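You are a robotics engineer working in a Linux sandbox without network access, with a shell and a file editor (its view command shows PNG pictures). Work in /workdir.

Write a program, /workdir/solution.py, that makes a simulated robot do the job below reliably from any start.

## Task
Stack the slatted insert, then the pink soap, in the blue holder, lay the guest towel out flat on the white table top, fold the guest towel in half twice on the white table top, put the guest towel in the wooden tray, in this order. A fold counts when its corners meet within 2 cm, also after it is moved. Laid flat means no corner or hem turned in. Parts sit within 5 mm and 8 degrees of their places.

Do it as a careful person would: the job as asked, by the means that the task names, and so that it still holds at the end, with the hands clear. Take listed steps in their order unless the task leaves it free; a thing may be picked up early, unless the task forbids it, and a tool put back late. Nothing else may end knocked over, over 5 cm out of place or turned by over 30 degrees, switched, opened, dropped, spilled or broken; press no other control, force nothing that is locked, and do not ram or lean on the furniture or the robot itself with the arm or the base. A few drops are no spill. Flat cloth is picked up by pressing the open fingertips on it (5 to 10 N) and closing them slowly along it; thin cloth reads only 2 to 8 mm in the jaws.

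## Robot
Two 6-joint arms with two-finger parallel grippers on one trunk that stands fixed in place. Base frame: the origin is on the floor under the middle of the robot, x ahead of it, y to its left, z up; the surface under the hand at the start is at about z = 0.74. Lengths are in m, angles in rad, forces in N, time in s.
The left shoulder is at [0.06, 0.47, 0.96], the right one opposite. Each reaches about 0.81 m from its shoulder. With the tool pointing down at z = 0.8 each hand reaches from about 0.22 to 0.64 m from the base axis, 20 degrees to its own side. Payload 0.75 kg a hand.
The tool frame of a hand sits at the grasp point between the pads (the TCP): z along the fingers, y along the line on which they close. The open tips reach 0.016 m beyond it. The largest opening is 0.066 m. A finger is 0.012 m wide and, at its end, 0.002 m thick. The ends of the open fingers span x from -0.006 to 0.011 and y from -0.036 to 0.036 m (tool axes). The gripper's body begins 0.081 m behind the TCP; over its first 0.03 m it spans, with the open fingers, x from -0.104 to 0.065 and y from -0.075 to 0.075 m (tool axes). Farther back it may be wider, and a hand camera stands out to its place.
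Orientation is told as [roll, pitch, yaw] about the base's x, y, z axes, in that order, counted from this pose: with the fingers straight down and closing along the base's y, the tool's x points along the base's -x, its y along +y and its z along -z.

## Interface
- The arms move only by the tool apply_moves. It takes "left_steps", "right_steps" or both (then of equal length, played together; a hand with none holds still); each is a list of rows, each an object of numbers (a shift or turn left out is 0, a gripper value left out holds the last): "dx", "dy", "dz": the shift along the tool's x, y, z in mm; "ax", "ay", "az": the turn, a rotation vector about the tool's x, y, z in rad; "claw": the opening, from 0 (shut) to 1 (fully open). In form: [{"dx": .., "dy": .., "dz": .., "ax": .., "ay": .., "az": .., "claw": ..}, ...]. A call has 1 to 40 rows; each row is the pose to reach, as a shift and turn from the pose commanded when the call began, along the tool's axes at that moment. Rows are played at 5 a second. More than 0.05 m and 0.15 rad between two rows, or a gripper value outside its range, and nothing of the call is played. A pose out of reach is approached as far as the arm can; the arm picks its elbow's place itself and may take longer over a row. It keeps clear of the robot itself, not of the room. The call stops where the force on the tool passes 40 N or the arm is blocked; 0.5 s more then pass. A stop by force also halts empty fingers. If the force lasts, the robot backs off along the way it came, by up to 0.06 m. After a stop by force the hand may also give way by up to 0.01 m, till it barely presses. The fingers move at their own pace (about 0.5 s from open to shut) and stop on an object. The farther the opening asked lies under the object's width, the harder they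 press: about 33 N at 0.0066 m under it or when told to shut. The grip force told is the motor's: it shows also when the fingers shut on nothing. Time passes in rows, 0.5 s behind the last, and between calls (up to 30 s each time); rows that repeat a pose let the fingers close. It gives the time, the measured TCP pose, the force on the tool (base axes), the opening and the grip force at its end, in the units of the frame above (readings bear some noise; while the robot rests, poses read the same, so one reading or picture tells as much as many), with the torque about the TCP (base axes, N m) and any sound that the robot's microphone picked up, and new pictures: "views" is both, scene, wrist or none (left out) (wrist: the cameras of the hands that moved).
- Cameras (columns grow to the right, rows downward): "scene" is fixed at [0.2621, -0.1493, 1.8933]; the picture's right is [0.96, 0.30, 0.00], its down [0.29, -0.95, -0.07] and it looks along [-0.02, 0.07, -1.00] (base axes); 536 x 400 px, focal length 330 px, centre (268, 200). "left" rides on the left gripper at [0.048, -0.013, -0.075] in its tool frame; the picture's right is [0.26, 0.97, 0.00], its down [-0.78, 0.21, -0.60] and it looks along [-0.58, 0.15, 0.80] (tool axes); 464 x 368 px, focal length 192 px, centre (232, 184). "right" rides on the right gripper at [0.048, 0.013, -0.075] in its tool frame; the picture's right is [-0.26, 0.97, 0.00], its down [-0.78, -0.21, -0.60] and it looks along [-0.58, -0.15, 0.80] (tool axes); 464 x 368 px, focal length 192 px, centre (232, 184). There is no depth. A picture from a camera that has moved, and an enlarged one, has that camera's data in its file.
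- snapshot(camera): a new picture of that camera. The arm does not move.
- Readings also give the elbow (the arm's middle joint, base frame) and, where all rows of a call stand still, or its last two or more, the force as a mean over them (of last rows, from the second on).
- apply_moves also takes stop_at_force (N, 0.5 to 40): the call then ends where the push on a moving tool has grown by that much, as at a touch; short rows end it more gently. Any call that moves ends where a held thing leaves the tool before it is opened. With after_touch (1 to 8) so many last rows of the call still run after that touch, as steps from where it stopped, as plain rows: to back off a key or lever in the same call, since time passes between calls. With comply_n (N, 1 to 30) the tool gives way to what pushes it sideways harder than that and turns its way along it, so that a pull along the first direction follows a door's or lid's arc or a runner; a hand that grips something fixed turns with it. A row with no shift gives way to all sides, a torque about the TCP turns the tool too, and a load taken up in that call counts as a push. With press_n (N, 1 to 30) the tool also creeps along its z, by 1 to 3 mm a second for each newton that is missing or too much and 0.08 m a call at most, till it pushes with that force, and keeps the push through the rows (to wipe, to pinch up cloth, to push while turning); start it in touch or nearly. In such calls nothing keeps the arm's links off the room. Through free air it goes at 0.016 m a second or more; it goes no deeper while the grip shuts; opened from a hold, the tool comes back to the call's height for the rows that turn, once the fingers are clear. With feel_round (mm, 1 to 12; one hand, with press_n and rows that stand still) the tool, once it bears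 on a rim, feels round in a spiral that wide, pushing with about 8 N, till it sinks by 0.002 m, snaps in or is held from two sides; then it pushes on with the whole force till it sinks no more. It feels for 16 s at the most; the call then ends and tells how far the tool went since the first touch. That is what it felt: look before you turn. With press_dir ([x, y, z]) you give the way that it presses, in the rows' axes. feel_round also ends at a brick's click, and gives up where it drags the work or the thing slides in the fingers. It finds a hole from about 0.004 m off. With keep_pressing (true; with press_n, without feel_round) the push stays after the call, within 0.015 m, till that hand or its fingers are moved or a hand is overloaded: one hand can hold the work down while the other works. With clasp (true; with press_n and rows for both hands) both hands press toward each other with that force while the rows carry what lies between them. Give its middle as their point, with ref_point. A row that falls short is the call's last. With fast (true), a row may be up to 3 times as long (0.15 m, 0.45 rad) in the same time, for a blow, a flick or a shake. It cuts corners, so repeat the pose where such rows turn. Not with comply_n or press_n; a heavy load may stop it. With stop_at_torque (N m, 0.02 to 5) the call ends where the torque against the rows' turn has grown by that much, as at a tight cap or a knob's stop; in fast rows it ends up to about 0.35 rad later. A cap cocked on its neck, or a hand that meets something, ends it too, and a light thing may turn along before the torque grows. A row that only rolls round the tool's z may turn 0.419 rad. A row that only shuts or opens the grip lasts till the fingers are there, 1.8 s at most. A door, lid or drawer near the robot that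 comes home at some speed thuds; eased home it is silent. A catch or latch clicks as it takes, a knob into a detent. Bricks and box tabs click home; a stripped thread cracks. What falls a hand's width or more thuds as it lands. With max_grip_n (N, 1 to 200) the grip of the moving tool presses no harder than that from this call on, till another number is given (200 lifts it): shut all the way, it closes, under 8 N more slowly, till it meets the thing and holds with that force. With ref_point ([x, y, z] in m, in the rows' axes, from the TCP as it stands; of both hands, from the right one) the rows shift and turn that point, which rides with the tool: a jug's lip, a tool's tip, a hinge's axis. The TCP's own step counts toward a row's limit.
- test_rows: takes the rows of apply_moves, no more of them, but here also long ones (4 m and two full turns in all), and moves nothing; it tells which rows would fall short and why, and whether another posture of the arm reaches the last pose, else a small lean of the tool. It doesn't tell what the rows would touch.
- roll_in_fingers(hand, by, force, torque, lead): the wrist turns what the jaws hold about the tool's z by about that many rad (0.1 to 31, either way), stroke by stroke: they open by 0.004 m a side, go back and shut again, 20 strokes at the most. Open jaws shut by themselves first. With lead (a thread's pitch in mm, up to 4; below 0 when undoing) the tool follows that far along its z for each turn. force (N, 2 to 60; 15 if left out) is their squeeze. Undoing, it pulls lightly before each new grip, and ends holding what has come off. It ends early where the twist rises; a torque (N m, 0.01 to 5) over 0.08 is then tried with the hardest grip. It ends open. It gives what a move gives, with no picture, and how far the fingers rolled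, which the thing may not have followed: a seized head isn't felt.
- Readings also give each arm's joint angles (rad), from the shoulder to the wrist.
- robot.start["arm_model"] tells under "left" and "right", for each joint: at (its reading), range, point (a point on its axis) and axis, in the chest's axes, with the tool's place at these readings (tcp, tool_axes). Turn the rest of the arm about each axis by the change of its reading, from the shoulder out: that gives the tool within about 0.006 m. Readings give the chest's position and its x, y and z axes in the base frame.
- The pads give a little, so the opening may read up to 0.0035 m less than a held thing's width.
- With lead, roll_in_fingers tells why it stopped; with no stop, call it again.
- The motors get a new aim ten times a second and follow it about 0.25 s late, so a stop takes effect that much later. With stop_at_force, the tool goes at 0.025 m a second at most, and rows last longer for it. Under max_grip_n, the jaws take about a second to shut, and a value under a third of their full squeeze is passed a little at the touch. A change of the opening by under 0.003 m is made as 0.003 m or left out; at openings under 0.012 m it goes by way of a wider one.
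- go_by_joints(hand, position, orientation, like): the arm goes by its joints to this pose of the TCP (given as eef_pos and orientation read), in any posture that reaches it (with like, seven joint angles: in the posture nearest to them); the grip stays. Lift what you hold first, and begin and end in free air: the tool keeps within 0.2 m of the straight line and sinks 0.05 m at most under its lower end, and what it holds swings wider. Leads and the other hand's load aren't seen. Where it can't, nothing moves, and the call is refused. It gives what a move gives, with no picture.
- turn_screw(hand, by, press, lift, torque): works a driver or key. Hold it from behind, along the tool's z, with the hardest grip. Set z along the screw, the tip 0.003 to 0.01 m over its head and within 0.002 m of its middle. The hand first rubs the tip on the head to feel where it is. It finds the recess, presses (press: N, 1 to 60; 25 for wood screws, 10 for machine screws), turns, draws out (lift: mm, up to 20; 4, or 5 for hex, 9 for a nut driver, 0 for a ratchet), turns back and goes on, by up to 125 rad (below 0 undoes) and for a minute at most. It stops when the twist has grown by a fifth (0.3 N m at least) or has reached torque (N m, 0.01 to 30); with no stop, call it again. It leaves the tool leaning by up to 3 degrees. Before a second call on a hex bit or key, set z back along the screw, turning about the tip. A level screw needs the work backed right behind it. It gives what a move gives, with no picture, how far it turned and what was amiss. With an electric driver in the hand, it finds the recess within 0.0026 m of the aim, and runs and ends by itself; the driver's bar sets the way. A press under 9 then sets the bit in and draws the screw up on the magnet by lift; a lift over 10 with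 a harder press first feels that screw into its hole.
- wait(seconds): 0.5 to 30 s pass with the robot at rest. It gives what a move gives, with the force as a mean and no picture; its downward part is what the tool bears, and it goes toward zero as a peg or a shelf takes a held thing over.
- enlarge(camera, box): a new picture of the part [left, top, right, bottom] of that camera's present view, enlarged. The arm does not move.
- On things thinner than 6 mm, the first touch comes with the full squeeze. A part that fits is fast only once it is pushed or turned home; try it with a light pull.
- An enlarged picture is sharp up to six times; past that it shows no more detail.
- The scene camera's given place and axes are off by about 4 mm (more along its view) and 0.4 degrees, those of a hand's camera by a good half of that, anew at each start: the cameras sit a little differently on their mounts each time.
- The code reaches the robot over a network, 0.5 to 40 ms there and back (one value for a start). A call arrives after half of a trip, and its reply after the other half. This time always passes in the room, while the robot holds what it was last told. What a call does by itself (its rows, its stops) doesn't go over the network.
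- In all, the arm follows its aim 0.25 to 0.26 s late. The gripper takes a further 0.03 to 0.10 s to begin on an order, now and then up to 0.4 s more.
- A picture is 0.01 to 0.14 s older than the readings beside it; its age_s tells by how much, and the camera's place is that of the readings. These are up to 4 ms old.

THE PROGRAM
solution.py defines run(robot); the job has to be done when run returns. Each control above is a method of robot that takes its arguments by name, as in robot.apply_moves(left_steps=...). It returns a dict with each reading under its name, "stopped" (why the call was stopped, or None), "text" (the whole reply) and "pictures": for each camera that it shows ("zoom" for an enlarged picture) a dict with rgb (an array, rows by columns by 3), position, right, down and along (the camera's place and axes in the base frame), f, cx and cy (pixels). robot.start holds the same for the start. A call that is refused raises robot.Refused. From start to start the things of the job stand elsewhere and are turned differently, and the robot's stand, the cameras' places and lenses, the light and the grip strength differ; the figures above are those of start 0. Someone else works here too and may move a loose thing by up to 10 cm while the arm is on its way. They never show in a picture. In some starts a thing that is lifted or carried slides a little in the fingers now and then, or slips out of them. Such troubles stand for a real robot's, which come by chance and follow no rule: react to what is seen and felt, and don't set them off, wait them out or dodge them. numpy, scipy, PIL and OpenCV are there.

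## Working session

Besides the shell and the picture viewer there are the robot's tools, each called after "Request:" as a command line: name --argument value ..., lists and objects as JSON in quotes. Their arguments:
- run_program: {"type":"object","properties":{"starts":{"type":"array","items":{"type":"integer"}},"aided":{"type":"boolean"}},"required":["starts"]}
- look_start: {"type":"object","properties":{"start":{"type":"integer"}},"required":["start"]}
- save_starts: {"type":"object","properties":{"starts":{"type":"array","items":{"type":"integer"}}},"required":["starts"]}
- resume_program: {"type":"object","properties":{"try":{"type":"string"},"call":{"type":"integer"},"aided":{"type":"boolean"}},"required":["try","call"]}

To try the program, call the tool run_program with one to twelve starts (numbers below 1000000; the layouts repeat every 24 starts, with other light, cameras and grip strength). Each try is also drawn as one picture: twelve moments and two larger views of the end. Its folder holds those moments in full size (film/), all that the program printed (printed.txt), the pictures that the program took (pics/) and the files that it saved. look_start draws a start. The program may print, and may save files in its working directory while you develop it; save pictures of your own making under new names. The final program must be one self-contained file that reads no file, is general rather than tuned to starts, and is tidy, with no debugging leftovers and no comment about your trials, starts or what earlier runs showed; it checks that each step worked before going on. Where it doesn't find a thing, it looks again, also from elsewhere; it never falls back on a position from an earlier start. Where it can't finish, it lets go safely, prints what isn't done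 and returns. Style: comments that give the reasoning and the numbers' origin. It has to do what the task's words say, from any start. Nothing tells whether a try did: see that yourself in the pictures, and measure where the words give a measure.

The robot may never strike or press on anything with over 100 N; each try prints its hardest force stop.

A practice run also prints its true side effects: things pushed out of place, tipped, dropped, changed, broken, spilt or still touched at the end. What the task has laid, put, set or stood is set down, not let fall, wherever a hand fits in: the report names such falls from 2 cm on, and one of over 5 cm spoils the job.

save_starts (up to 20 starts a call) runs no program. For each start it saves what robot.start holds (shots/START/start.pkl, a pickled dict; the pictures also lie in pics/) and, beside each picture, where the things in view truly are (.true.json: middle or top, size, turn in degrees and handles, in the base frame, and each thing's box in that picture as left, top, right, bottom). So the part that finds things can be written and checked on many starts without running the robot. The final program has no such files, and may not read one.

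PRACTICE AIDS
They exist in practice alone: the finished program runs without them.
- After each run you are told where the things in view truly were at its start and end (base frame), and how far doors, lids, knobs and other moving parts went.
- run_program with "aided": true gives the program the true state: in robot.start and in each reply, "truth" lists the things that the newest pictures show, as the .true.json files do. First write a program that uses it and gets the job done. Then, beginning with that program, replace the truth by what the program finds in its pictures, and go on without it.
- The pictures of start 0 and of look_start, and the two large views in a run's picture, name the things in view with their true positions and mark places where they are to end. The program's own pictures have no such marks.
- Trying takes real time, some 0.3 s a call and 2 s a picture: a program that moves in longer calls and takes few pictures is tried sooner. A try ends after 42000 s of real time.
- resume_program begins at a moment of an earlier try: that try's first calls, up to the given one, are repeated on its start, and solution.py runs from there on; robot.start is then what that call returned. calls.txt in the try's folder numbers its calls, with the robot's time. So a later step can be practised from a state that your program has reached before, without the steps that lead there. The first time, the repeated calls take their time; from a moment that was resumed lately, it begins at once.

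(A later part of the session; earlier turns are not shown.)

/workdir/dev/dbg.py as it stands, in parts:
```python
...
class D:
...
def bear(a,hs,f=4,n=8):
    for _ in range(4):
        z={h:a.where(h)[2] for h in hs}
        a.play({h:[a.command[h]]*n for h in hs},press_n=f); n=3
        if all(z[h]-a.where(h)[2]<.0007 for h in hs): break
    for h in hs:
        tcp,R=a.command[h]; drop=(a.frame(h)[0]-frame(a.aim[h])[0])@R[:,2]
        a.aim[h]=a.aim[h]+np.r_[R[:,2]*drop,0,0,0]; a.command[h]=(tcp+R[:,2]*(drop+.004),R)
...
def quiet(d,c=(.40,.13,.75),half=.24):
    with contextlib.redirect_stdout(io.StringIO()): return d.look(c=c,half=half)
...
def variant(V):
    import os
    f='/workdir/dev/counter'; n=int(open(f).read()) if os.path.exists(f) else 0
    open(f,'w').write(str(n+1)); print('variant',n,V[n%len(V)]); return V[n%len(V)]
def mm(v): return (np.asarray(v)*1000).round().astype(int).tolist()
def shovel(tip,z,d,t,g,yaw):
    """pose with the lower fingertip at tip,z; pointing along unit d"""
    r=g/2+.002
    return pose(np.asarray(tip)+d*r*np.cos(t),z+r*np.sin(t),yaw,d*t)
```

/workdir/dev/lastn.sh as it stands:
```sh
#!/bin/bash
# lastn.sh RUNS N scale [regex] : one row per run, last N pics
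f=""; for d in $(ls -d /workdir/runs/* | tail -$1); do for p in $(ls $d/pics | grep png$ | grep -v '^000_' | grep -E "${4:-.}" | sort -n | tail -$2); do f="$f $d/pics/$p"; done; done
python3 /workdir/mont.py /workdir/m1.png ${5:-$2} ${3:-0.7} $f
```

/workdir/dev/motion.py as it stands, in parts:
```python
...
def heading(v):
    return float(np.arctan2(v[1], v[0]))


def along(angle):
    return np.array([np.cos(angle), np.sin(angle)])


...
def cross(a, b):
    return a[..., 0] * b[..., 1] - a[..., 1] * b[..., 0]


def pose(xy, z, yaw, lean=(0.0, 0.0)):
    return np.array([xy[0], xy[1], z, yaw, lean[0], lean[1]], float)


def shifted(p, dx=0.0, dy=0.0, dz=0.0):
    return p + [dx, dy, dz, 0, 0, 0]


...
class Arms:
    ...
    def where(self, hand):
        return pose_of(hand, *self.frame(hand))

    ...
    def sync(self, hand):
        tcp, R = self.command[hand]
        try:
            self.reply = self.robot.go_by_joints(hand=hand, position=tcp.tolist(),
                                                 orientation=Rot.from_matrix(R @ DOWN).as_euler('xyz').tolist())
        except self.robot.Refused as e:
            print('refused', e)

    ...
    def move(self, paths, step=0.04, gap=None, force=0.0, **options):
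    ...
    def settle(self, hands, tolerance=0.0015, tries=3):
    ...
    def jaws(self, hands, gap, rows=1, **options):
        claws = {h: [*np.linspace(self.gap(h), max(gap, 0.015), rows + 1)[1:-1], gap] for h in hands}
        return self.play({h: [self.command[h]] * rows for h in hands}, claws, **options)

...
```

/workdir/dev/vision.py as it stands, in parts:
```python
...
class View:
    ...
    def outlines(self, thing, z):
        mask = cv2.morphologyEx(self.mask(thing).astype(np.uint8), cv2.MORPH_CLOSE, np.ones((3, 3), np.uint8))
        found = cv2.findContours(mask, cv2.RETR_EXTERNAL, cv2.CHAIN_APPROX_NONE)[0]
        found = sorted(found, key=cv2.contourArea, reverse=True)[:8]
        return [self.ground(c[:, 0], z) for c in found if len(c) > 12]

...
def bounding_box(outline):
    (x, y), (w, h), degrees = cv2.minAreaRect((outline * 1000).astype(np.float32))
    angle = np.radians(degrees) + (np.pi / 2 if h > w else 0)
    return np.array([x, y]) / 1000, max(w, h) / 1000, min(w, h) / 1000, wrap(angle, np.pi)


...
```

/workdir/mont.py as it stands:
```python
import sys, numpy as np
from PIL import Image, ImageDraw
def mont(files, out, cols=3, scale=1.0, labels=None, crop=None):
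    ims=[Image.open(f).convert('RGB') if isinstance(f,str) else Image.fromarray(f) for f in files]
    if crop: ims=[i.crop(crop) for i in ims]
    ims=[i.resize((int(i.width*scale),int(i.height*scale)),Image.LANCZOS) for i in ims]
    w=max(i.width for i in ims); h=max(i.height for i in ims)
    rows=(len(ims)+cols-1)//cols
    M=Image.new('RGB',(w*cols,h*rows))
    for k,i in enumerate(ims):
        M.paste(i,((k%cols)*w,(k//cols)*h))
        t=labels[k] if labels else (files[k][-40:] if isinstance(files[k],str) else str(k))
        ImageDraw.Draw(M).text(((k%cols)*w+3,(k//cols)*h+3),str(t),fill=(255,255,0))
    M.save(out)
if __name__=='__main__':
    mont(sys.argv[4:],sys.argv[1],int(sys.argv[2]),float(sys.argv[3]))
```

Request:
resume_program --try "075_start3" --call 166 --aided true

```text
start 3: the program ran to its end; ended at 302 s after 21 calls; force stops 0; side effects: none; picture: runs/077_start3/film.png
truly, at the start (base frame, m): soap holder middle [0.629, 0.221, 0.748], turned -28.0 degrees; slatted insert middle [0.513, 0.506, 0.748], turned 166.0 degrees; guest soap middle [0.664, 0.379, 0.753], turned 119.0 degrees; guest towel middle [0.306, 0.349, 0.761], its own corners [[0.305, 0.44, 0.743], [0.262, 0.318, 0.743], [0.317, 0.212, 0.743], [0.381, 0.451, 0.743]], 28% lying open; white table top top [0.57, 0.03, 0.74], turned -90.0 degrees; towel tray top [0.564, -0.248, 0.746], turned -107.0 degrees; wooden tray middle [0.564, -0.248, 0.751], turned -107.0 degrees
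truly, at the end (base frame, m): soap holder middle [0.629, 0.221, 0.748], turned -28.0 degrees; slatted insert middle [0.513, 0.506, 0.748], turned 166.0 degrees; guest soap middle [0.664, 0.379, 0.753], turned 119.0 degrees; guest towel middle [0.523, -0.246, 0.758], its own corners [[0.629, -0.206, 0.771], [0.628, -0.22, 0.749], [0.638, -0.215, 0.754], [0.641, -0.225, 0.76]], 27% lying open; white table top top [0.57, 0.03, 0.74], turned -90.0 degrees; towel tray top [0.564, -0.248, 0.746], turned -107.0 degrees
variant 1 (1.0, 0.02, 0.93, 0.86)
 [[-4, 12, 23], [11, 7, 7], [-5, 5, 5]] [518, 205, 743] 0.0403
0.0104
hang [[28, 20, 35], [18, 5, 9], [0, 8, 6]] [678, -243, 769] 0.01
touch [[-2, 14, 22], [15, -1, 10], [8, 8, 4]] [679, -234, 749] 0.01
laid [[-2, 14, 22], [14, -1, 11], [8, 8, 5]] [628, -220, 749] 0.01
end [[-3, 14, 22], [14, -1, 11], [8, 8, 5]] [628, -220, 749] 0.05
```

```bash
cd /workdir && dev/lastn.sh 2 6 0.55
```

```text
(no output)
```

View /workdir/m1.png

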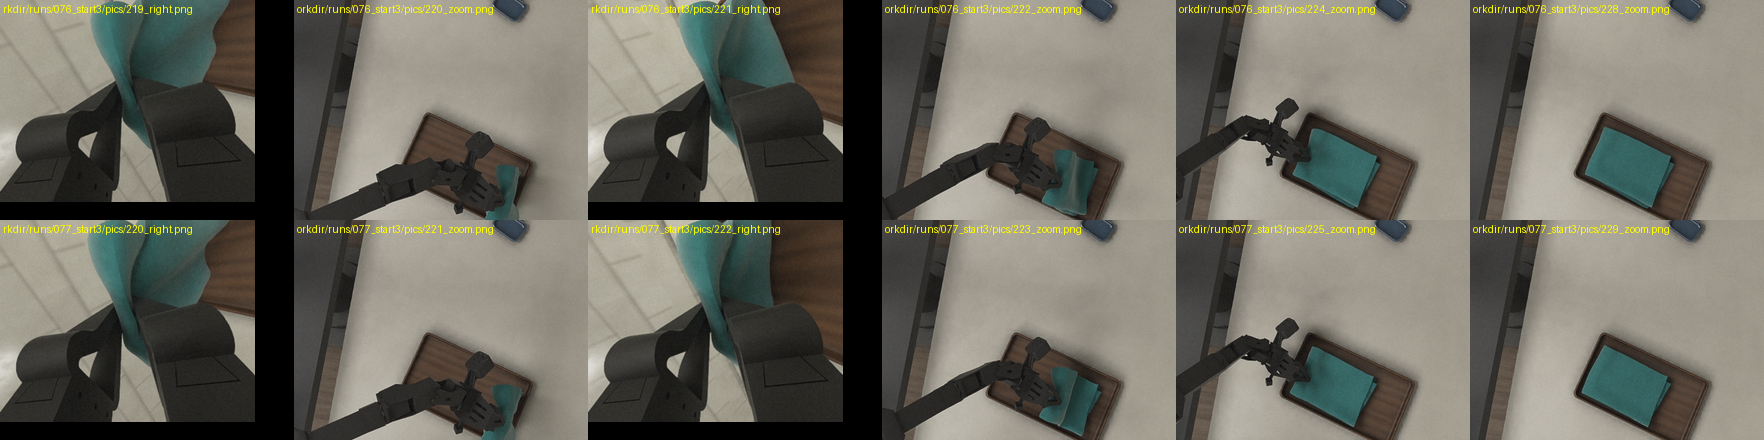

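```bash
cd /workdir && cp solution.py dev/exp077.py
cat > solution.py <<'E'
import sys; sys.path.insert(0,'/workdir/dev')
from dbg import *
def run(robot):
    a=Arms(robot); d=D(a); L,R='left','right'
    for h in HANDS: a.sync(h)
    t,ins=variant([(1.0,.02),(1.05,.032)])
    def rep(t,w,c=(.48,-.1,.75)):
        C=quiet(d,c=c,half=.3); E=(C-C[1])[[0,3,2]]
        print(t,*[','.join(map(str,e)) for e in mm(np.c_[E[:,:2]@w,cross(w,E[:,:2]),E[:,2]])],'|',*mm(C[1]))
        return bounding_box(View(d.zoom).outlines('towel',.755)[0])
    c,ln,_,ang=rep('',along(.59),(.4,.1,.75)); u=along(ang); u*=np.sign(u[1]); ap=c-u*ln/2; yaw=heading(u)+np.pi/2
    S=lambda s,z:shovel(ap+u*s,z,u,t,.066,yaw)
    a.move({R:[pose(ap-u*.02,.9,yaw,u*.4),S(-.02,.84),S(-.02,.76)]},gap=.066); a.move({R:S(-.02,.745)},step=.005); a.settle([R])
    a.move({R:S(ins,.745)},step=.006)
    a.jaws([R],0.,1,max_grip_n=15); print(a.gap(R))
    p=a.aim[R]; T=np.array([.564,-.248]); v=along(np.radians(-17)); hv=heading(v); hu=heading(u)
    P=lambda xy,z,h:pose(xy,z,h+np.pi/2,along(h)*t)
    a.move({R:[P(p[:2]+u*.01,.83,hu),P(p[:2]+u*.05,.90,hu),P(p[:2]+u*.03,.98,hu)]}); a.move({R:P(T+v*.11,.98,hv)}); rep('hang',v)
    for deg,step in [(25,.015),(35,.015),(45,.015),(55,.015),(65,.015),(45,.03),(45,.006),(55,.03)]:
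        k=1/np.tan(np.radians(deg)); s=lambda z:.095-(.94-z)*k
        z2=max(.86,.94-.12/k)
        a.move({R:[P(T+v*s(.98),.98,hv)]}); robot.wait(seconds=1)
        a.move({R:[P(T+v*s(z2),z2,hv),P(T-v*.06,.81,hv),P(T-v*.08,.785,hv)]},step=step); rep('%d %.3f'%(deg,step),v)
        a.move({R:[P(T-v*.04,.86,hv),P(T+v*.02,.94,hv),P(T+v*.03,.98,hv)]})
E
rm -f dev/counter
```

```text
(no output)
```

Request:
resume_program --try "075_start3" --call 166 --aided true

```text
start 3: the program ran to its end; ended at 373 s after 55 calls; force stops 0; side effects: guest towel is still touched; picture: runs/078_start3/film.png
truly, at the start (base frame, m): soap holder middle [0.629, 0.221, 0.748], turned -28.0 degrees; slatted insert middle [0.513, 0.506, 0.748], turned 166.0 degrees; guest soap middle [0.664, 0.379, 0.753], turned 119.0 degrees; guest towel middle [0.306, 0.349, 0.761], its own corners [[0.305, 0.44, 0.743], [0.262, 0.318, 0.743], [0.317, 0.212, 0.743], [0.381, 0.451, 0.743]], 28% lying open; white table top top [0.57, 0.03, 0.74], turned -90.0 degrees; towel tray top [0.564, -0.248, 0.746], turned -107.0 degrees; wooden tray middle [0.564, -0.248, 0.751], turned -107.0 degrees
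truly, at the end (base frame, m): soap holder middle [0.629, 0.221, 0.748], turned -28.0 degrees; slatted insert middle [0.513, 0.506, 0.748], turned 166.0 degrees; guest soap middle [0.664, 0.379, 0.753], turned 119.0 degrees; guest towel middle [0.599, -0.259, 0.9], its own corners [[0.642, -0.2, 0.824], [0.612, -0.211, 0.791], [0.616, -0.197, 0.8], [0.619, -0.227, 0.798]], 10% lying open; white table top top [0.57, 0.03, 0.74], turned -90.0 degrees; towel tray top [0.564, -0.248, 0.746], turned -107.0 degrees; wooden tray middle [0.564, -0.248, 0.751], turned -107.0 degrees
variant 0 (1.0, 0.02)
 -4,12,23 11,7,7 -5,5,5 | 518 205 743
0.0104
hang 29,19,35 20,3,9 1,8,6 | 697 -245 789
25 0.015 -12,12,22 8,-4,11 1,6,5 | 640 -217 749
35 0.015 -18,17,20 5,-8,12 -2,9,4 | 661 -232 749
45 0.015 -9,14,19 13,-12,11 5,8,5 | 657 -224 749
55 0.015 10,8,16 23,-18,0 13,5,1 | 647 -216 749
65 0.015 12,13,15 27,-15,0 14,9,0 | 643 -218 749
45 0.030 -11,20,16 8,-11,6 -5,15,1 | 660 -229 749
45 0.006 -6,21,16 12,-11,7 3,14,2 | 655 -230 749
55 0.030 -13,21,16 8,-11,6 -5,15,2 | 659 -228 749
```

Request:
resume_program --try "075_start3" --call 166 --aided true

```text
start 3: the program ran to its end; ended at 373 s after 55 calls; force stops 0; side effects: guest towel is still touched; picture: runs/079_start3/film.png
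truly, at the start (base frame, m): soap holder middle [0.629, 0.221, 0.748], turned -28.0 degrees; slatted insert middle [0.513, 0.506, 0.748], turned 166.0 degrees; guest soap middle [0.664, 0.379, 0.753], turned 119.0 degrees; guest towel middle [0.306, 0.349, 0.761], its own corners [[0.305, 0.44, 0.743], [0.262, 0.318, 0.743], [0.317, 0.212, 0.743], [0.381, 0.451, 0.743]], 28% lying open; white table top top [0.57, 0.03, 0.74], turned -90.0 degrees; towel tray top [0.564, -0.248, 0.746], turned -107.0 degrees; wooden tray middle [0.564, -0.248, 0.751], turned -107.0 degrees
truly, at the end (base frame, m): soap holder middle [0.629, 0.221, 0.748], turned -28.0 degrees; slatted insert middle [0.513, 0.506, 0.748], turned 166.0 degrees; guest soap middle [0.664, 0.379, 0.753], turned 119.0 degrees; guest towel middle [0.602, -0.263, 0.904], its own corners [[0.633, -0.201, 0.827], [0.621, -0.229, 0.79], [0.614, -0.214, 0.802], [0.632, -0.235, 0.802]], 12% lying open; white table top top [0.57, 0.03, 0.74], turned -90.0 degrees; towel tray top [0.564, -0.248, 0.746], turned -107.0 degrees; wooden tray middle [0.564, -0.248, 0.751], turned -107.0 degrees
variant 1 (1.05, 0.032)
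 -4,12,23 11,7,7 -5,5,5 | 518 205 743
0.0104
hang 25,24,39 16,9,12 -1,11,11 | 701 -251 792
25 0.015 -20,14,23 1,2,10 -5,8,4 | 638 -218 749
35 0.015 -20,14,22 2,-4,10 -6,8,3 | 659 -230 750
45 0.015 -15,16,20 6,-7,10 -5,8,3 | 659 -226 750
55 0.015 2,18,19 23,-8,10 10,10,2 | 644 -224 749
65 0.015 -6,19,18 16,-8,9 -3,14,1 | 650 -227 749
45 0.030 -7,22,17 13,-10,8 -6,14,1 | 652 -229 750
45 0.006 -17,26,16 5,-6,9 -10,16,1 | 659 -235 750
55 0.030 -17,25,13 6,-8,9 -9,14,1 | 657 -230 750
```

```bash
cd /workdir
cat > solution.py <<'E'
import sys; sys.path.insert(0,'/workdir/dev')
from dbg import *
def run(robot):
    a=Arms(robot); d=D(a); L,R='left','right'
    for h in HANDS: a.sync(h)
    def rep(t):
        C=quiet(d,c=(.4,.12,.75))
        if t: print(t,mm(C-C[1]),mm(C[1]),d.truth['guest towel']['top_z'])
        b=bounding_box(View(d.zoom).outlines('towel',.755)[0]); print(mm(b[0]),mm(b[1:3]),round(b[3],2)); return b
    c,_,_,ang=rep('')
    y0=-1.6
    a.move({L:[pose(c,.86,y0),pose(c,.785,y0)]},gap=.066); a.move({L:pose(c,.768,y0)},step=.005); a.bear([L],3)
    z=a.aim[L][2]
    a.move({L:pose([.46,.08],z,y0+1.75)},step=.008,force=3)
    a.move({L:[shifted(a.aim[L],dz=.05),pose([.2,.47],1.05,0)]})
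    rep('end')
E
```

```text
(no output)
```

Request:
resume_program --try "069_start3" --call 151 --aided true

```text
start 3: the program ran to its end; ended at 266 s after 16 calls; force stops 0; side effects: none; picture: runs/080_start3/film.png
truly, at the start (base frame, m): soap holder middle [0.629, 0.221, 0.748], turned -28.0 degrees; slatted insert middle [0.513, 0.506, 0.748], turned 166.0 degrees; guest soap middle [0.664, 0.379, 0.753], turned 119.0 degrees; guest towel middle [0.306, 0.349, 0.761], its own corners [[0.305, 0.44, 0.743], [0.262, 0.318, 0.743], [0.317, 0.212, 0.743], [0.381, 0.451, 0.743]], 28% lying open; white table top top [0.57, 0.03, 0.74], turned -90.0 degrees; towel tray top [0.564, -0.248, 0.746], turned -107.0 degrees; wooden tray middle [0.564, -0.248, 0.751], turned -107.0 degrees
truly, at the end (base frame, m): soap holder middle [0.629, 0.221, 0.748], turned -28.0 degrees; slatted insert middle [0.513, 0.506, 0.748], turned 166.0 degrees; guest soap middle [0.664, 0.379, 0.753], turned 119.0 degrees; guest towel middle [0.464, 0.087, 0.753], its own corners [[0.538, 0.173, 0.766], [0.543, 0.163, 0.743], [0.537, 0.166, 0.748], [0.552, 0.172, 0.75]], 27% lying open; white table top top [0.57, 0.03, 0.74], turned -90.0 degrees; towel tray top [0.564, -0.248, 0.746], turned -107.0 degrees; wooden tray middle [0.564, -0.248, 0.751], turned -107.0 degrees
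[403, 220] [201, 143] -1.56
end [[-5, 10, 23], [0, 0, 0], [-6, 3, 5], [9, 9, 7]] [543, 163, 743] 0.775
[468, 88] [197, 148] 0.18
```

```bash
cd /workdir && ls runs | tail -1; tail -1 runs/$(ls runs | tail -1)/calls.txt; cat > solution.py <<'E'
import sys; sys.path.insert(0,'/workdir/dev')
from dbg import *
def run(robot):
    a=Arms(robot); d=D(a); L,R='left','right'
    for h in HANDS: a.sync(h)
    t,ins,zc=variant([(1.0,.025,.83),(1.05,.035,.81)])
    def rep(t,w,c=(.48,-.1,.75)):
        C=quiet(d,c=c,half=.3); E=(C-C[1])[[0,3,2]]
        print(t,*[','.join(map(str,e)) for e in mm(np.c_[E[:,:2]@w,cross(w,E[:,:2]),E[:,2]])],'|',*mm(C[1]),a.gap(R))
        return bounding_box(View(d.zoom).outlines('towel',.755)[0])
    c,ln,wd,ang=rep('',along(.18)); u=along(ang+np.pi/2); ap=c-u*wd/2; hu=heading(u); yaw=hu-np.pi/2
    S=lambda s,z:shovel(ap+u*s,z,u,t,.066,yaw)
    a.move({R:[pose(ap-u*.02,.9,yaw,u*.4),S(-.02,.84),S(-.02,.76)]},gap=.066); a.move({R:S(-.02,.745)},step=.005); a.bear([R],.5); print('tip z',a.where(R)[2]-.035*np.sin(t))
    a.move({R:shifted(a.aim[R],*(u*(ins+.02)))},step=.006,views='wrist')
    a.jaws([R],0.,1,max_grip_n=15); print(a.gap(R))
    p=a.aim[R]; T=np.array([.564,-.248]); v=along(np.radians(-17)); hn=heading(v)+np.pi/2; n=along(hn)
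    P=lambda xy,z,h:pose(xy,z,h-np.pi/2,along(h)*t)
    a.move({R:[P(p[:2],zc,hu),P(T+n*.16+v*.0,zc,hu)]},step=.015,views='wrist'); rep('before',along(.18))
    a.move({R:P(T+n*.04,zc,hn)},step=.015); rep('rim',v)
    a.move({R:[P(T-n*.015,zc-.01,hn),P(T-n*.035,.778,hn)]},step=.01); rep('laid',v)
    a.jaws([R],.035,1); a.move({R:[P(T-n*.075,.80,hn),P(T-n*.10,.88,hn),pose([.3,-.5],1,0)]},step=.015); rep('end',v)
E
rm -f dev/counter
```

```text
080_start3
167 265.8 s enlarge
```

Request:
resume_program --try "080_start3" --call 167 --aided true

```text
start 3: the program ran to its end; ended at 300 s after 21 calls; force stops 0; side effects: none; picture: runs/081_start3/film.png
truly, at the start (base frame, m): soap holder middle [0.629, 0.221, 0.748], turned -28.0 degrees; slatted insert middle [0.513, 0.506, 0.748], turned 166.0 degrees; guest soap middle [0.664, 0.379, 0.753], turned 119.0 degrees; guest towel middle [0.306, 0.349, 0.761], its own corners [[0.305, 0.44, 0.743], [0.262, 0.318, 0.743], [0.317, 0.212, 0.743], [0.381, 0.451, 0.743]], 28% lying open; white table top top [0.57, 0.03, 0.74], turned -90.0 degrees; towel tray top [0.564, -0.248, 0.746], turned -107.0 degrees; wooden tray middle [0.564, -0.248, 0.751], turned -107.0 degrees
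truly, at the end (base frame, m): soap holder middle [0.629, 0.221, 0.748], turned -28.0 degrees; slatted insert middle [0.513, 0.506, 0.748], turned 166.0 degrees; guest soap middle [0.664, 0.379, 0.753], turned 119.0 degrees; guest towel middle [0.558, -0.24, 0.761], its own corners [[0.661, -0.202, 0.772], [0.662, -0.192, 0.755], [0.656, -0.208, 0.755], [0.672, -0.213, 0.757]], 27% lying open; white table top top [0.57, 0.03, 0.74], turned -90.0 degrees; towel tray top [0.564, -0.248, 0.746], turned -107.0 degrees
variant 0 (1.0, 0.025, 0.83)
 -3,11,23 10,7,7 -5,4,5 | 543 163 743 0.0403
tip z 0.7344169080428998
0.0089
before 5,11,15 13,1,3 -3,6,4 | 682 -38 743 0.0089
rim -1,-1,22 15,-11,11 -2,-13,8 | 678 -143 745 0.0089
laid 2,-10,17 16,-17,2 -1,-17,0 | 662 -192 755 0.0089
end 2,-10,17 16,-17,2 -1,-17,0 | 662 -192 755 0.0348
```

Request:
resume_program --try "080_start3" --call 167 --aided true

```text
start 3: the program ran to its end; ended at 300 s after 21 calls; force stops 0; side effects: none; picture: runs/082_start3/film.png
truly, at the start (base frame, m): soap holder middle [0.629, 0.221, 0.748], turned -28.0 degrees; slatted insert middle [0.513, 0.506, 0.748], turned 166.0 degrees; guest soap middle [0.664, 0.379, 0.753], turned 119.0 degrees; guest towel middle [0.306, 0.349, 0.761], its own corners [[0.305, 0.44, 0.743], [0.262, 0.318, 0.743], [0.317, 0.212, 0.743], [0.381, 0.451, 0.743]], 28% lying open; white table top top [0.57, 0.03, 0.74], turned -90.0 degrees; towel tray top [0.564, -0.248, 0.746], turned -107.0 degrees; wooden tray middle [0.564, -0.248, 0.751], turned -107.0 degrees
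truly, at the end (base frame, m): soap holder middle [0.629, 0.221, 0.748], turned -28.0 degrees; slatted insert middle [0.513, 0.506, 0.748], turned 166.0 degrees; guest soap middle [0.664, 0.379, 0.753], turned 119.0 degrees; guest towel middle [0.56, -0.236, 0.761], its own corners [[0.666, -0.201, 0.772], [0.665, -0.19, 0.757], [0.659, -0.205, 0.755], [0.676, -0.211, 0.757]], 27% lying open; white table top top [0.57, 0.03, 0.74], turned -90.0 degrees; towel tray top [0.564, -0.248, 0.746], turned -107.0 degrees
variant 1 (1.05, 0.035, 0.81)
 -3,11,23 10,7,7 -5,4,5 | 543 163 743 0.0403
tip z 0.7342272742354566
0.0089
before 3,10,19 12,1,6 -4,5,5 | 689 -18 743 0.0089
rim 2,-6,21 15,-13,9 -2,-14,6 | 682 -129 743 0.0085
laid 4,-10,14 17,-17,0 -1,-16,-2 | 665 -190 757 0.0085
end 4,-10,15 17,-17,0 -1,-16,-2 | 665 -190 757 0.0344
```

```bash
cd /workdir && dev/lastn.sh 2 6 0.55
```

```text
(no output)
```

View /workdir/m1.png

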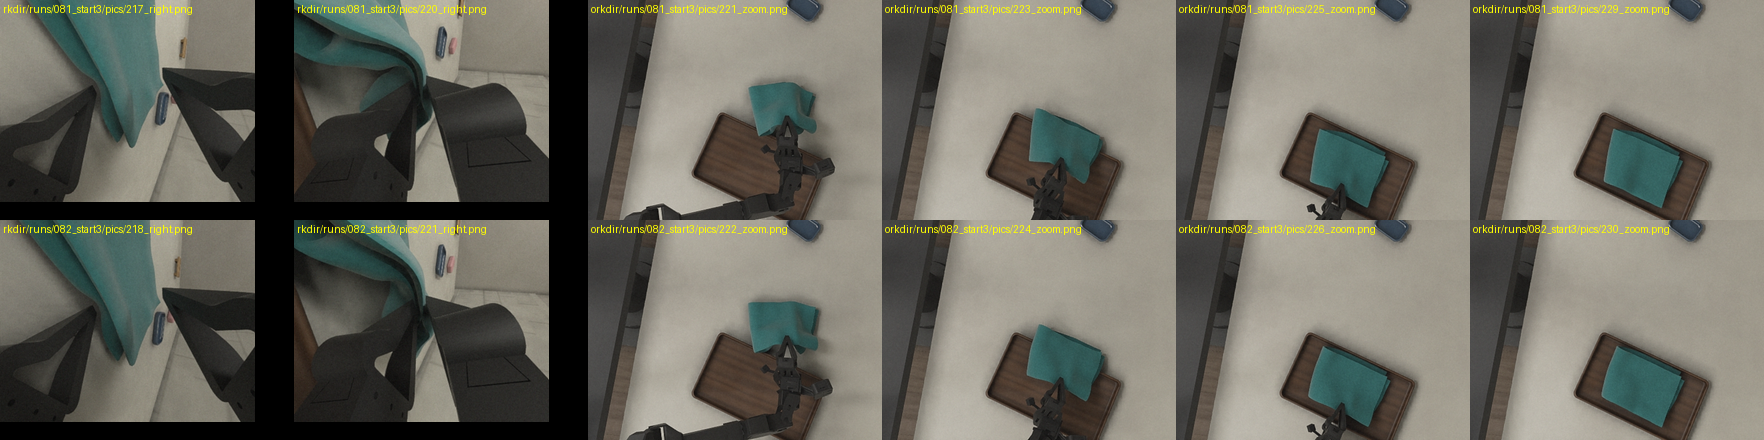

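```bash
cd /workdir && python3 - <<'E'
s=open('solution.py').read()
s=s.replace("t,ins,zc=variant([(1.0,.025,.83),(1.05,.035,.81)])","t,ins=1.0,.025; zc,off=variant([(.865,0),(.91,0),(.85,.03)])")
s=s.replace("ap=c-u*wd/2;","ap=c-u*wd/2+along(ang)*off;").replace("hn=heading(v)","T=T+v*off; hn=heading(v)")
s=s.replace("P(T+n*.04,zc,hn)","P(T+n*(.04 if zc>.9 else .02),zc,hn)").replace("P(T-n*.015,zc-.01,hn)","P(T-n*.025,.825,hn)").replace("T-n*.035,.778","T-n*.042,.778")
s=s.replace("; print('tip z',a.where(R)[2]-.035*np.sin(t))","").replace("; print(a.gap(R))","")
open('solution.py','w').write(s)
E
rm -f dev/counter
```

```text
(no output)
```

Request:
resume_program --try "080_start3" --call 167 --aided true

```text
start 3: the program ran to its end; ended at 301 s after 21 calls; force stops 0; side effects: none; picture: runs/083_start3/film.png
truly, at the start (base frame, m): soap holder middle [0.629, 0.221, 0.748], turned -28.0 degrees; slatted insert middle [0.513, 0.506, 0.748], turned 166.0 degrees; guest soap middle [0.664, 0.379, 0.753], turned 119.0 degrees; guest towel middle [0.306, 0.349, 0.761], its own corners [[0.305, 0.44, 0.743], [0.262, 0.318, 0.743], [0.317, 0.212, 0.743], [0.381, 0.451, 0.743]], 28% lying open; white table top top [0.57, 0.03, 0.74], turned -90.0 degrees; towel tray top [0.564, -0.248, 0.746], turned -107.0 degrees; wooden tray middle [0.564, -0.248, 0.751], turned -107.0 degrees
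truly, at the end (base frame, m): soap holder middle [0.629, 0.221, 0.748], turned -28.0 degrees; slatted insert middle [0.513, 0.506, 0.748], turned 166.0 degrees; guest soap middle [0.664, 0.379, 0.753], turned 119.0 degrees; guest towel middle [0.554, -0.248, 0.767], its own corners [[0.646, -0.222, 0.773], [0.659, -0.223, 0.756], [0.644, -0.235, 0.755], [0.658, -0.234, 0.758]], 23% lying open; white table top top [0.57, 0.03, 0.74], turned -90.0 degrees; towel tray top [0.564, -0.248, 0.746], turned -107.0 degrees
variant 0 (0.865, 0)
 -3,11,23 10,7,7 -5,4,5 | 543 163 743 0.0403
before 6,23,15 5,4,0 -9,5,5 | 666 -92 743 0.0089
rim -8,1,10 2,-12,1 -13,-15,4 | 652 -215 750 0.0089
laid -11,-4,16 4,-12,2 -11,-16,-1 | 659 -223 756 0.0089
end -13,-3,17 2,-11,2 -11,-16,-1 | 659 -223 756 0.0348
```

Request:
resume_program --try "080_start3" --call 167 --aided true

```text
start 3: the program ran to its end; ended at 302 s after 21 calls; force stops 0; side effects: none; picture: runs/084_start3/film.png
truly, at the start (base frame, m): soap holder middle [0.629, 0.221, 0.748], turned -28.0 degrees; slatted insert middle [0.513, 0.506, 0.748], turned 166.0 degrees; guest soap middle [0.664, 0.379, 0.753], turned 119.0 degrees; guest towel middle [0.306, 0.349, 0.761], its own corners [[0.305, 0.44, 0.743], [0.262, 0.318, 0.743], [0.317, 0.212, 0.743], [0.381, 0.451, 0.743]], 28% lying open; white table top top [0.57, 0.03, 0.74], turned -90.0 degrees; towel tray top [0.564, -0.248, 0.746], turned -107.0 degrees; wooden tray middle [0.564, -0.248, 0.751], turned -107.0 degrees
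truly, at the end (base frame, m): soap holder middle [0.629, 0.221, 0.748], turned -28.0 degrees; slatted insert middle [0.513, 0.506, 0.748], turned 166.0 degrees; guest soap middle [0.664, 0.379, 0.753], turned 119.0 degrees; guest towel middle [0.549, -0.255, 0.768], its own corners [[0.645, -0.207, 0.76], [0.608, -0.228, 0.749], [0.593, -0.239, 0.756], [0.616, -0.236, 0.749]], 22% lying open; white table top top [0.57, 0.03, 0.74], turned -90.0 degrees; towel tray top [0.564, -0.248, 0.746], turned -107.0 degrees
variant 1 (0.91, 0)
 -3,11,23 10,7,7 -5,4,5 | 543 163 743 0.0403
before 24,20,41 16,-3,23 -6,-2,26 | 646 -93 763 0.0089
rim 19,25,38 15,-1,21 -5,-5,25 | 603 -219 756 0.0089
laid 29,32,10 9,-7,-1 -11,-15,7 | 608 -228 749 0.0089
end 29,31,11 10,-5,0 -11,-15,7 | 608 -228 749 0.0348
```

Request:
resume_program --try "080_start3" --call 167 --aided true

```text
start 3: the program ran to its end; ended at 299 s after 21 calls; force stops 0; side effects: none; picture: runs/085_start3/film.png
truly, at the start (base frame, m): soap holder middle [0.629, 0.221, 0.748], turned -28.0 degrees; slatted insert middle [0.513, 0.506, 0.748], turned 166.0 degrees; guest soap middle [0.664, 0.379, 0.753], turned 119.0 degrees; guest towel middle [0.306, 0.349, 0.761], its own corners [[0.305, 0.44, 0.743], [0.262, 0.318, 0.743], [0.317, 0.212, 0.743], [0.381, 0.451, 0.743]], 28% lying open; white table top top [0.57, 0.03, 0.74], turned -90.0 degrees; towel tray top [0.564, -0.248, 0.746], turned -107.0 degrees; wooden tray middle [0.564, -0.248, 0.751], turned -107.0 degrees
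truly, at the end (base frame, m): soap holder middle [0.629, 0.221, 0.748], turned -28.0 degrees; slatted insert middle [0.513, 0.506, 0.748], turned 166.0 degrees; guest soap middle [0.664, 0.379, 0.753], turned 119.0 degrees; guest towel middle [0.464, 0.087, 0.753], its own corners [[0.538, 0.173, 0.766], [0.543, 0.163, 0.743], [0.537, 0.166, 0.748], [0.552, 0.172, 0.75]], 27% lying open; white table top top [0.57, 0.03, 0.74], turned -90.0 degrees; towel tray top [0.564, -0.249, 0.746], turned -107.0 degrees; wooden tray middle [0.564, -0.249, 0.751], turned -107.0 degrees
variant 2 (0.85, 0.03)
 -3,11,23 10,7,7 -5,4,5 | 543 163 743 0.0403
   !! None ['row 2 (row 2: joint 2 at its end (1 is at the shoulder); short by 0.006 m and 0.0 rad)']
before -3,11,23 10,7,7 -5,4,5 | 543 163 743 0.0
rim -8,8,23 6,11,7 -7,1,5 | 543 163 743 0.0
laid -8,8,23 6,11,7 -7,1,5 | 543 163 743 0.0
end -8,8,23 6,11,7 -7,1,5 | 543 163 743 0.0352
```

```bash
cd /workdir
cat > solution.py <<'E'
import sys; sys.path.insert(0,'/workdir/dev')
from dbg import *
def run(robot):
    a=Arms(robot); d=D(a); L,R='left','right'
    for h in HANDS: a.sync(h)
    t,ins,zc=variant([(1.0,.006,.815),(.75,.004,.815),(1.0,.014,.815)])
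    def rep(t,w,c=(.48,-.1,.75)):
        C=quiet(d,c=c,half=.3); E=(C-C[1])[[0,3,2]]
        print(t,*[','.join(map(str,e)) for e in mm(np.c_[E[:,:2]@w,cross(w,E[:,:2]),E[:,2]])],'|',*mm(C[1]),a.gap(R))
        return bounding_box(View(d.zoom).outlines('towel',.755)[0])
    c,ln,wd,ang=rep('',along(.18)); u=along(ang+np.pi/2); ap=c-u*wd/2; hu=heading(u); yaw=hu-np.pi/2
    S=lambda s,z:shovel(ap+u*s,z,u,t,.066,yaw)
    W=lambda:robot.enlarge(camera=R,box=[110,30,330,230])
    a.move({R:[pose(ap-u*.02,.9,yaw,u*.4),S(-.02,.84),S(-.02,.76)]},gap=.066); a.move({R:S(-.02,.745)},step=.005); a.bear([R],.5)
    a.move({R:shifted(a.aim[R],*(u*(ins+.02)))},step=.006); W()
    a.jaws([R],0.,1,max_grip_n=15); W(); rep('shut',along(.18))
    p=a.aim[R]; T=np.array([.564,-.248]); v=along(np.radians(-17)); hn=heading(v)+np.pi/2; n=along(hn)
    P=lambda xy,z,h:pose(xy,z,h-np.pi/2,along(h)*t)
    a.move({R:[P(p[:2],zc,hu),P(T+n*.16+v*.0,zc,hu)]},step=.015); W()
    a.move({R:P(T+n*.04,zc,hn)},step=.015); W()
    a.move({R:[P(T-n*.015,zc-.01,hn),P(T-n*.045,.778,hn)]},step=.01)
    a.jaws([R],.035,1); a.move({R:[P(T-n*.075,.80,hn),P(T-n*.10,.88,hn),pose([.3,-.5],1,0)]},step=.015); rep('end',v)
E
rm -f dev/counter
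```

```text
(no output)
```

Request:
resume_program --try "080_start3" --call 167 --aided true

```text
start 3: the program ran to its end; ended at 299 s after 23 calls; force stops 0; side effects: none; picture: runs/086_start3/film.png
truly, at the start (base frame, m): soap holder middle [0.629, 0.221, 0.748], turned -28.0 degrees; slatted insert middle [0.513, 0.506, 0.748], turned 166.0 degrees; guest soap middle [0.664, 0.379, 0.753], turned 119.0 degrees; guest towel middle [0.306, 0.349, 0.761], its own corners [[0.305, 0.44, 0.743], [0.262, 0.318, 0.743], [0.317, 0.212, 0.743], [0.381, 0.451, 0.743]], 28% lying open; white table top top [0.57, 0.03, 0.74], turned -90.0 degrees; towel tray top [0.564, -0.248, 0.746], turned -107.0 degrees; wooden tray middle [0.564, -0.248, 0.751], turned -107.0 degrees
truly, at the end (base frame, m): soap holder middle [0.629, 0.221, 0.748], turned -28.0 degrees; slatted insert middle [0.513, 0.506, 0.748], turned 166.0 degrees; guest soap middle [0.664, 0.379, 0.753], turned 119.0 degrees; guest towel middle [0.556, -0.161, 0.757], its own corners [[0.667, -0.189, 0.765], [0.523, 0.016, 0.743], [0.518, 0.013, 0.748], [0.677, -0.192, 0.751]], 41% lying open; white table top top [0.57, 0.03, 0.74], turned -90.0 degrees; towel tray top [0.564, -0.248, 0.746], turned -107.0 degrees
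variant 0 (1.0, 0.006, 0.815)
 -3,11,23 10,7,7 -5,4,5 | 543 163 743 0.0403
shut -3,10,23 10,6,7 -6,3,5 | 544 164 743 0.0033
end 198,-154,22 208,-154,8 -4,-4,5 | 523 16 743 0.0352
```

Request:
resume_program --try "080_start3" --call 167 --aided true

```text
start 3: the program ran to its end; ended at 299 s after 24 calls; force stops 0; side effects: none; picture: runs/087_start3/film.png
truly, at the start (base frame, m): soap holder middle [0.629, 0.221, 0.748], turned -28.0 degrees; slatted insert middle [0.513, 0.506, 0.748], turned 166.0 degrees; guest soap middle [0.664, 0.379, 0.753], turned 119.0 degrees; guest towel middle [0.306, 0.349, 0.761], its own corners [[0.305, 0.44, 0.743], [0.262, 0.318, 0.743], [0.317, 0.212, 0.743], [0.381, 0.451, 0.743]], 28% lying open; white table top top [0.57, 0.03, 0.74], turned -90.0 degrees; towel tray top [0.564, -0.248, 0.746], turned -107.0 degrees; wooden tray middle [0.564, -0.248, 0.751], turned -107.0 degrees
truly, at the end (base frame, m): soap holder middle [0.629, 0.221, 0.748], turned -28.0 degrees; slatted insert middle [0.513, 0.506, 0.748], turned 166.0 degrees; guest soap middle [0.664, 0.379, 0.753], turned 119.0 degrees; guest towel middle [0.563, -0.246, 0.76], its own corners [[0.668, -0.21, 0.771], [0.668, -0.195, 0.756], [0.662, -0.215, 0.755], [0.679, -0.221, 0.757]], 28% lying open; white table top top [0.57, 0.03, 0.74], turned -90.0 degrees; towel tray top [0.564, -0.248, 0.746], turned -107.0 degrees
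variant 1 (0.75, 0.004, 0.815)
 -3,11,23 10,7,7 -5,4,5 | 543 163 743 0.0403
shut -4,11,23 9,6,7 -5,4,5 | 544 162 743 0.0085
end 4,-14,15 18,-22,1 0,-21,-1 | 668 -195 756 0.0352
```

Request:
resume_program --try "080_start3" --call 167 --aided true

```text
start 3: the program ran to its end; ended at 299 s after 23 calls; force stops 0; side effects: none; picture: runs/088_start3/film.png
truly, at the start (base frame, m): soap holder middle [0.629, 0.221, 0.748], turned -28.0 degrees; slatted insert middle [0.513, 0.506, 0.748], turned 166.0 degrees; guest soap middle [0.664, 0.379, 0.753], turned 119.0 degrees; guest towel middle [0.306, 0.349, 0.761], its own corners [[0.305, 0.44, 0.743], [0.262, 0.318, 0.743], [0.317, 0.212, 0.743], [0.381, 0.451, 0.743]], 28% lying open; white table top top [0.57, 0.03, 0.74], turned -90.0 degrees; towel tray top [0.564, -0.248, 0.746], turned -107.0 degrees; wooden tray middle [0.564, -0.248, 0.751], turned -107.0 degrees
truly, at the end (base frame, m): soap holder middle [0.629, 0.221, 0.748], turned -28.0 degrees; slatted insert middle [0.513, 0.506, 0.748], turned 166.0 degrees; guest soap middle [0.664, 0.379, 0.753], turned 119.0 degrees; guest towel middle [0.559, -0.243, 0.761], its own corners [[0.664, -0.21, 0.772], [0.666, -0.199, 0.755], [0.658, -0.213, 0.755], [0.675, -0.22, 0.757]], 27% lying open; white table top top [0.57, 0.03, 0.74], turned -90.0 degrees; towel tray top [0.564, -0.248, 0.746], turned -107.0 degrees
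variant 2 (1.0, 0.014, 0.815)
 -3,11,23 10,7,7 -5,4,5 | 543 163 743 0.0403
shut -3,10,23 10,6,7 -6,3,5 | 544 163 743 0.0089
end 1,-11,17 15,-17,2 -4,-16,0 | 666 -199 755 0.0355
```

```bash
cd /workdir && dev/lastn.sh 3 6 0.55
```

```text
(no output)
```

View /workdir/m1.png

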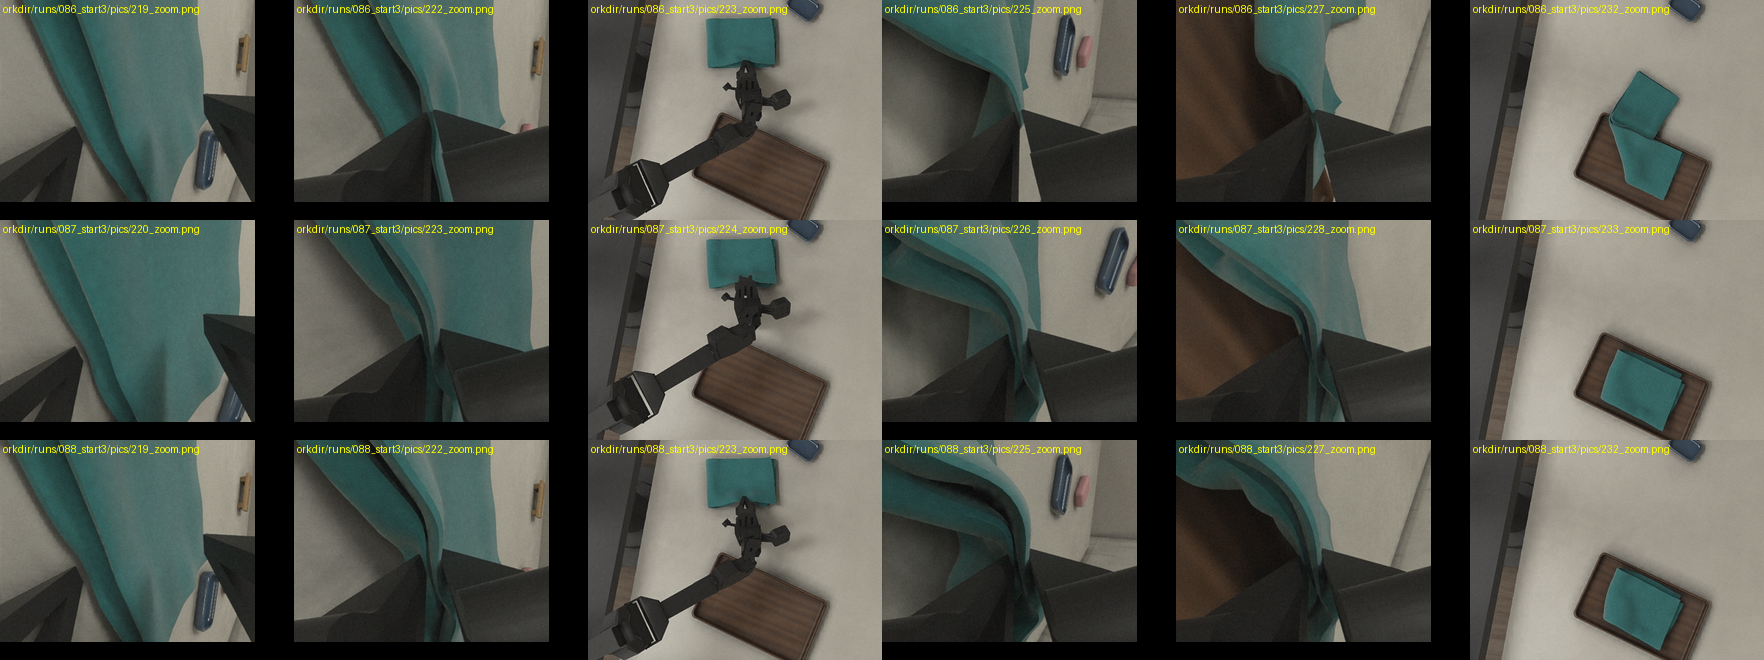

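```bash
cd /workdir
python3 - <<'E'
s=open('solution.py').read()
s=s.replace("t,ins,zc=variant([(1.0,.006,.815),(.75,.004,.815),(1.0,.014,.815)])","t,ins=.85,.02; zc,off=variant([(.815,.03),(.80,.06)])")
s=s.replace("ap=c-u*wd/2;","ap=c-u*wd/2+along(ang)*off;").replace("hn=heading(v)","T=T+v*off; hn=heading(v)")
s=s.replace("step=.006); W()","step=.006)").replace("W(); rep('shut',along(.18))","").replace("zc,hu)]},step=.015); W()","zc,hu)]},step=.015); rep('before',along(.18))").replace("zc,hn)},step=.015); W()","zc,hn)},step=.015); rep('rim',v)")
s=s.replace("T+n*.16+v*.0","T+n*.16-v*off*2")
open('solution.py','w').write(s)
E
rm -f dev/counter
```

```text
(no output)
```

Request:
resume_program --try "080_start3" --call 167 --aided true

```text
start 3: the program ran to its end; ended at 299 s after 20 calls; force stops 0; side effects: none; picture: runs/089_start3/film.png
truly, at the start (base frame, m): soap holder middle [0.629, 0.221, 0.748], turned -28.0 degrees; slatted insert middle [0.513, 0.506, 0.748], turned 166.0 degrees; guest soap middle [0.664, 0.379, 0.753], turned 119.0 degrees; guest towel middle [0.306, 0.349, 0.761], its own corners [[0.305, 0.44, 0.743], [0.262, 0.318, 0.743], [0.317, 0.212, 0.743], [0.381, 0.451, 0.743]], 28% lying open; white table top top [0.57, 0.03, 0.74], turned -90.0 degrees; towel tray top [0.564, -0.248, 0.746], turned -107.0 degrees; wooden tray middle [0.564, -0.248, 0.751], turned -107.0 degrees
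truly, at the end (base frame, m): soap holder middle [0.629, 0.221, 0.748], turned -28.0 degrees; slatted insert middle [0.513, 0.506, 0.748], turned 166.0 degrees; guest soap middle [0.664, 0.379, 0.753], turned 119.0 degrees; guest towel middle [0.569, -0.235, 0.759], its own corners [[0.679, -0.213, 0.771], [0.677, -0.215, 0.749], [0.675, -0.214, 0.755], [0.69, -0.221, 0.757]], 26% lying open; white table top top [0.57, 0.03, 0.74], turned -90.0 degrees; towel tray top [0.564, -0.248, 0.746], turned -107.0 degrees
variant 0 (0.815, 0.03)
 -3,11,23 10,7,7 -5,4,5 | 543 163 743 0.0403
   !! None ['row 5 (row 5: joint 2 at its end (1 is at the shoulder); short by 0.008 m and 0.017 rad)']
before -2,11,21 11,4,8 -5,5,5 | 635 6 743 0.007
rim -3,11,20 11,4,7 -5,4,5 | 694 -143 743 0.007
end 1,2,22 14,-2,8 -2,0,6 | 677 -215 749 0.0352
```

Request:
resume_program --try "080_start3" --call 167 --aided true

```text
start 3: the program ran to its end; ended at 297 s after 19 calls; force stops 0; side effects: none; picture: runs/090_start3/film.png
truly, at the start (base frame, m): soap holder middle [0.629, 0.221, 0.748], turned -28.0 degrees; slatted insert middle [0.513, 0.506, 0.748], turned 166.0 degrees; guest soap middle [0.664, 0.379, 0.753], turned 119.0 degrees; guest towel middle [0.306, 0.349, 0.761], its own corners [[0.305, 0.44, 0.743], [0.262, 0.318, 0.743], [0.317, 0.212, 0.743], [0.381, 0.451, 0.743]], 28% lying open; white table top top [0.57, 0.03, 0.74], turned -90.0 degrees; towel tray top [0.564, -0.248, 0.746], turned -107.0 degrees; wooden tray middle [0.564, -0.248, 0.751], turned -107.0 degrees
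truly, at the end (base frame, m): soap holder middle [0.629, 0.221, 0.748], turned -28.0 degrees; slatted insert middle [0.513, 0.506, 0.748], turned 166.0 degrees; guest soap middle [0.664, 0.379, 0.753], turned 119.0 degrees; guest towel middle [0.464, 0.087, 0.753], its own corners [[0.538, 0.173, 0.766], [0.543, 0.163, 0.743], [0.537, 0.166, 0.748], [0.552, 0.172, 0.75]], 27% lying open; white table top top [0.57, 0.03, 0.74], turned -90.0 degrees; towel tray top [0.564, -0.248, 0.746], turned -107.0 degrees
variant 1 (0.8, 0.06)
 -3,11,23 10,7,7 -5,4,5 | 543 163 743 0.0403
   !! None ['row 1 (row 1: joint 2 at its end (1 is at the shoulder); short by 0.006 m and 0.0 rad)']
   !! None ['row 1 (row 1: joint 2 at its end (1 is at the shoulder); short by 0.006 m and 0.0 rad)']
before -3,11,23 10,7,7 -5,4,5 | 543 163 743 0.0
rim -8,8,23 6,11,7 -7,1,5 | 543 163 743 0.0
end -8,8,23 6,11,7 -7,1,5 | 543 163 743 0.0352
```

```bash
cd /workdir && dev/lastn.sh 2 3 0.55 . 6
```

```text
(no output)
```

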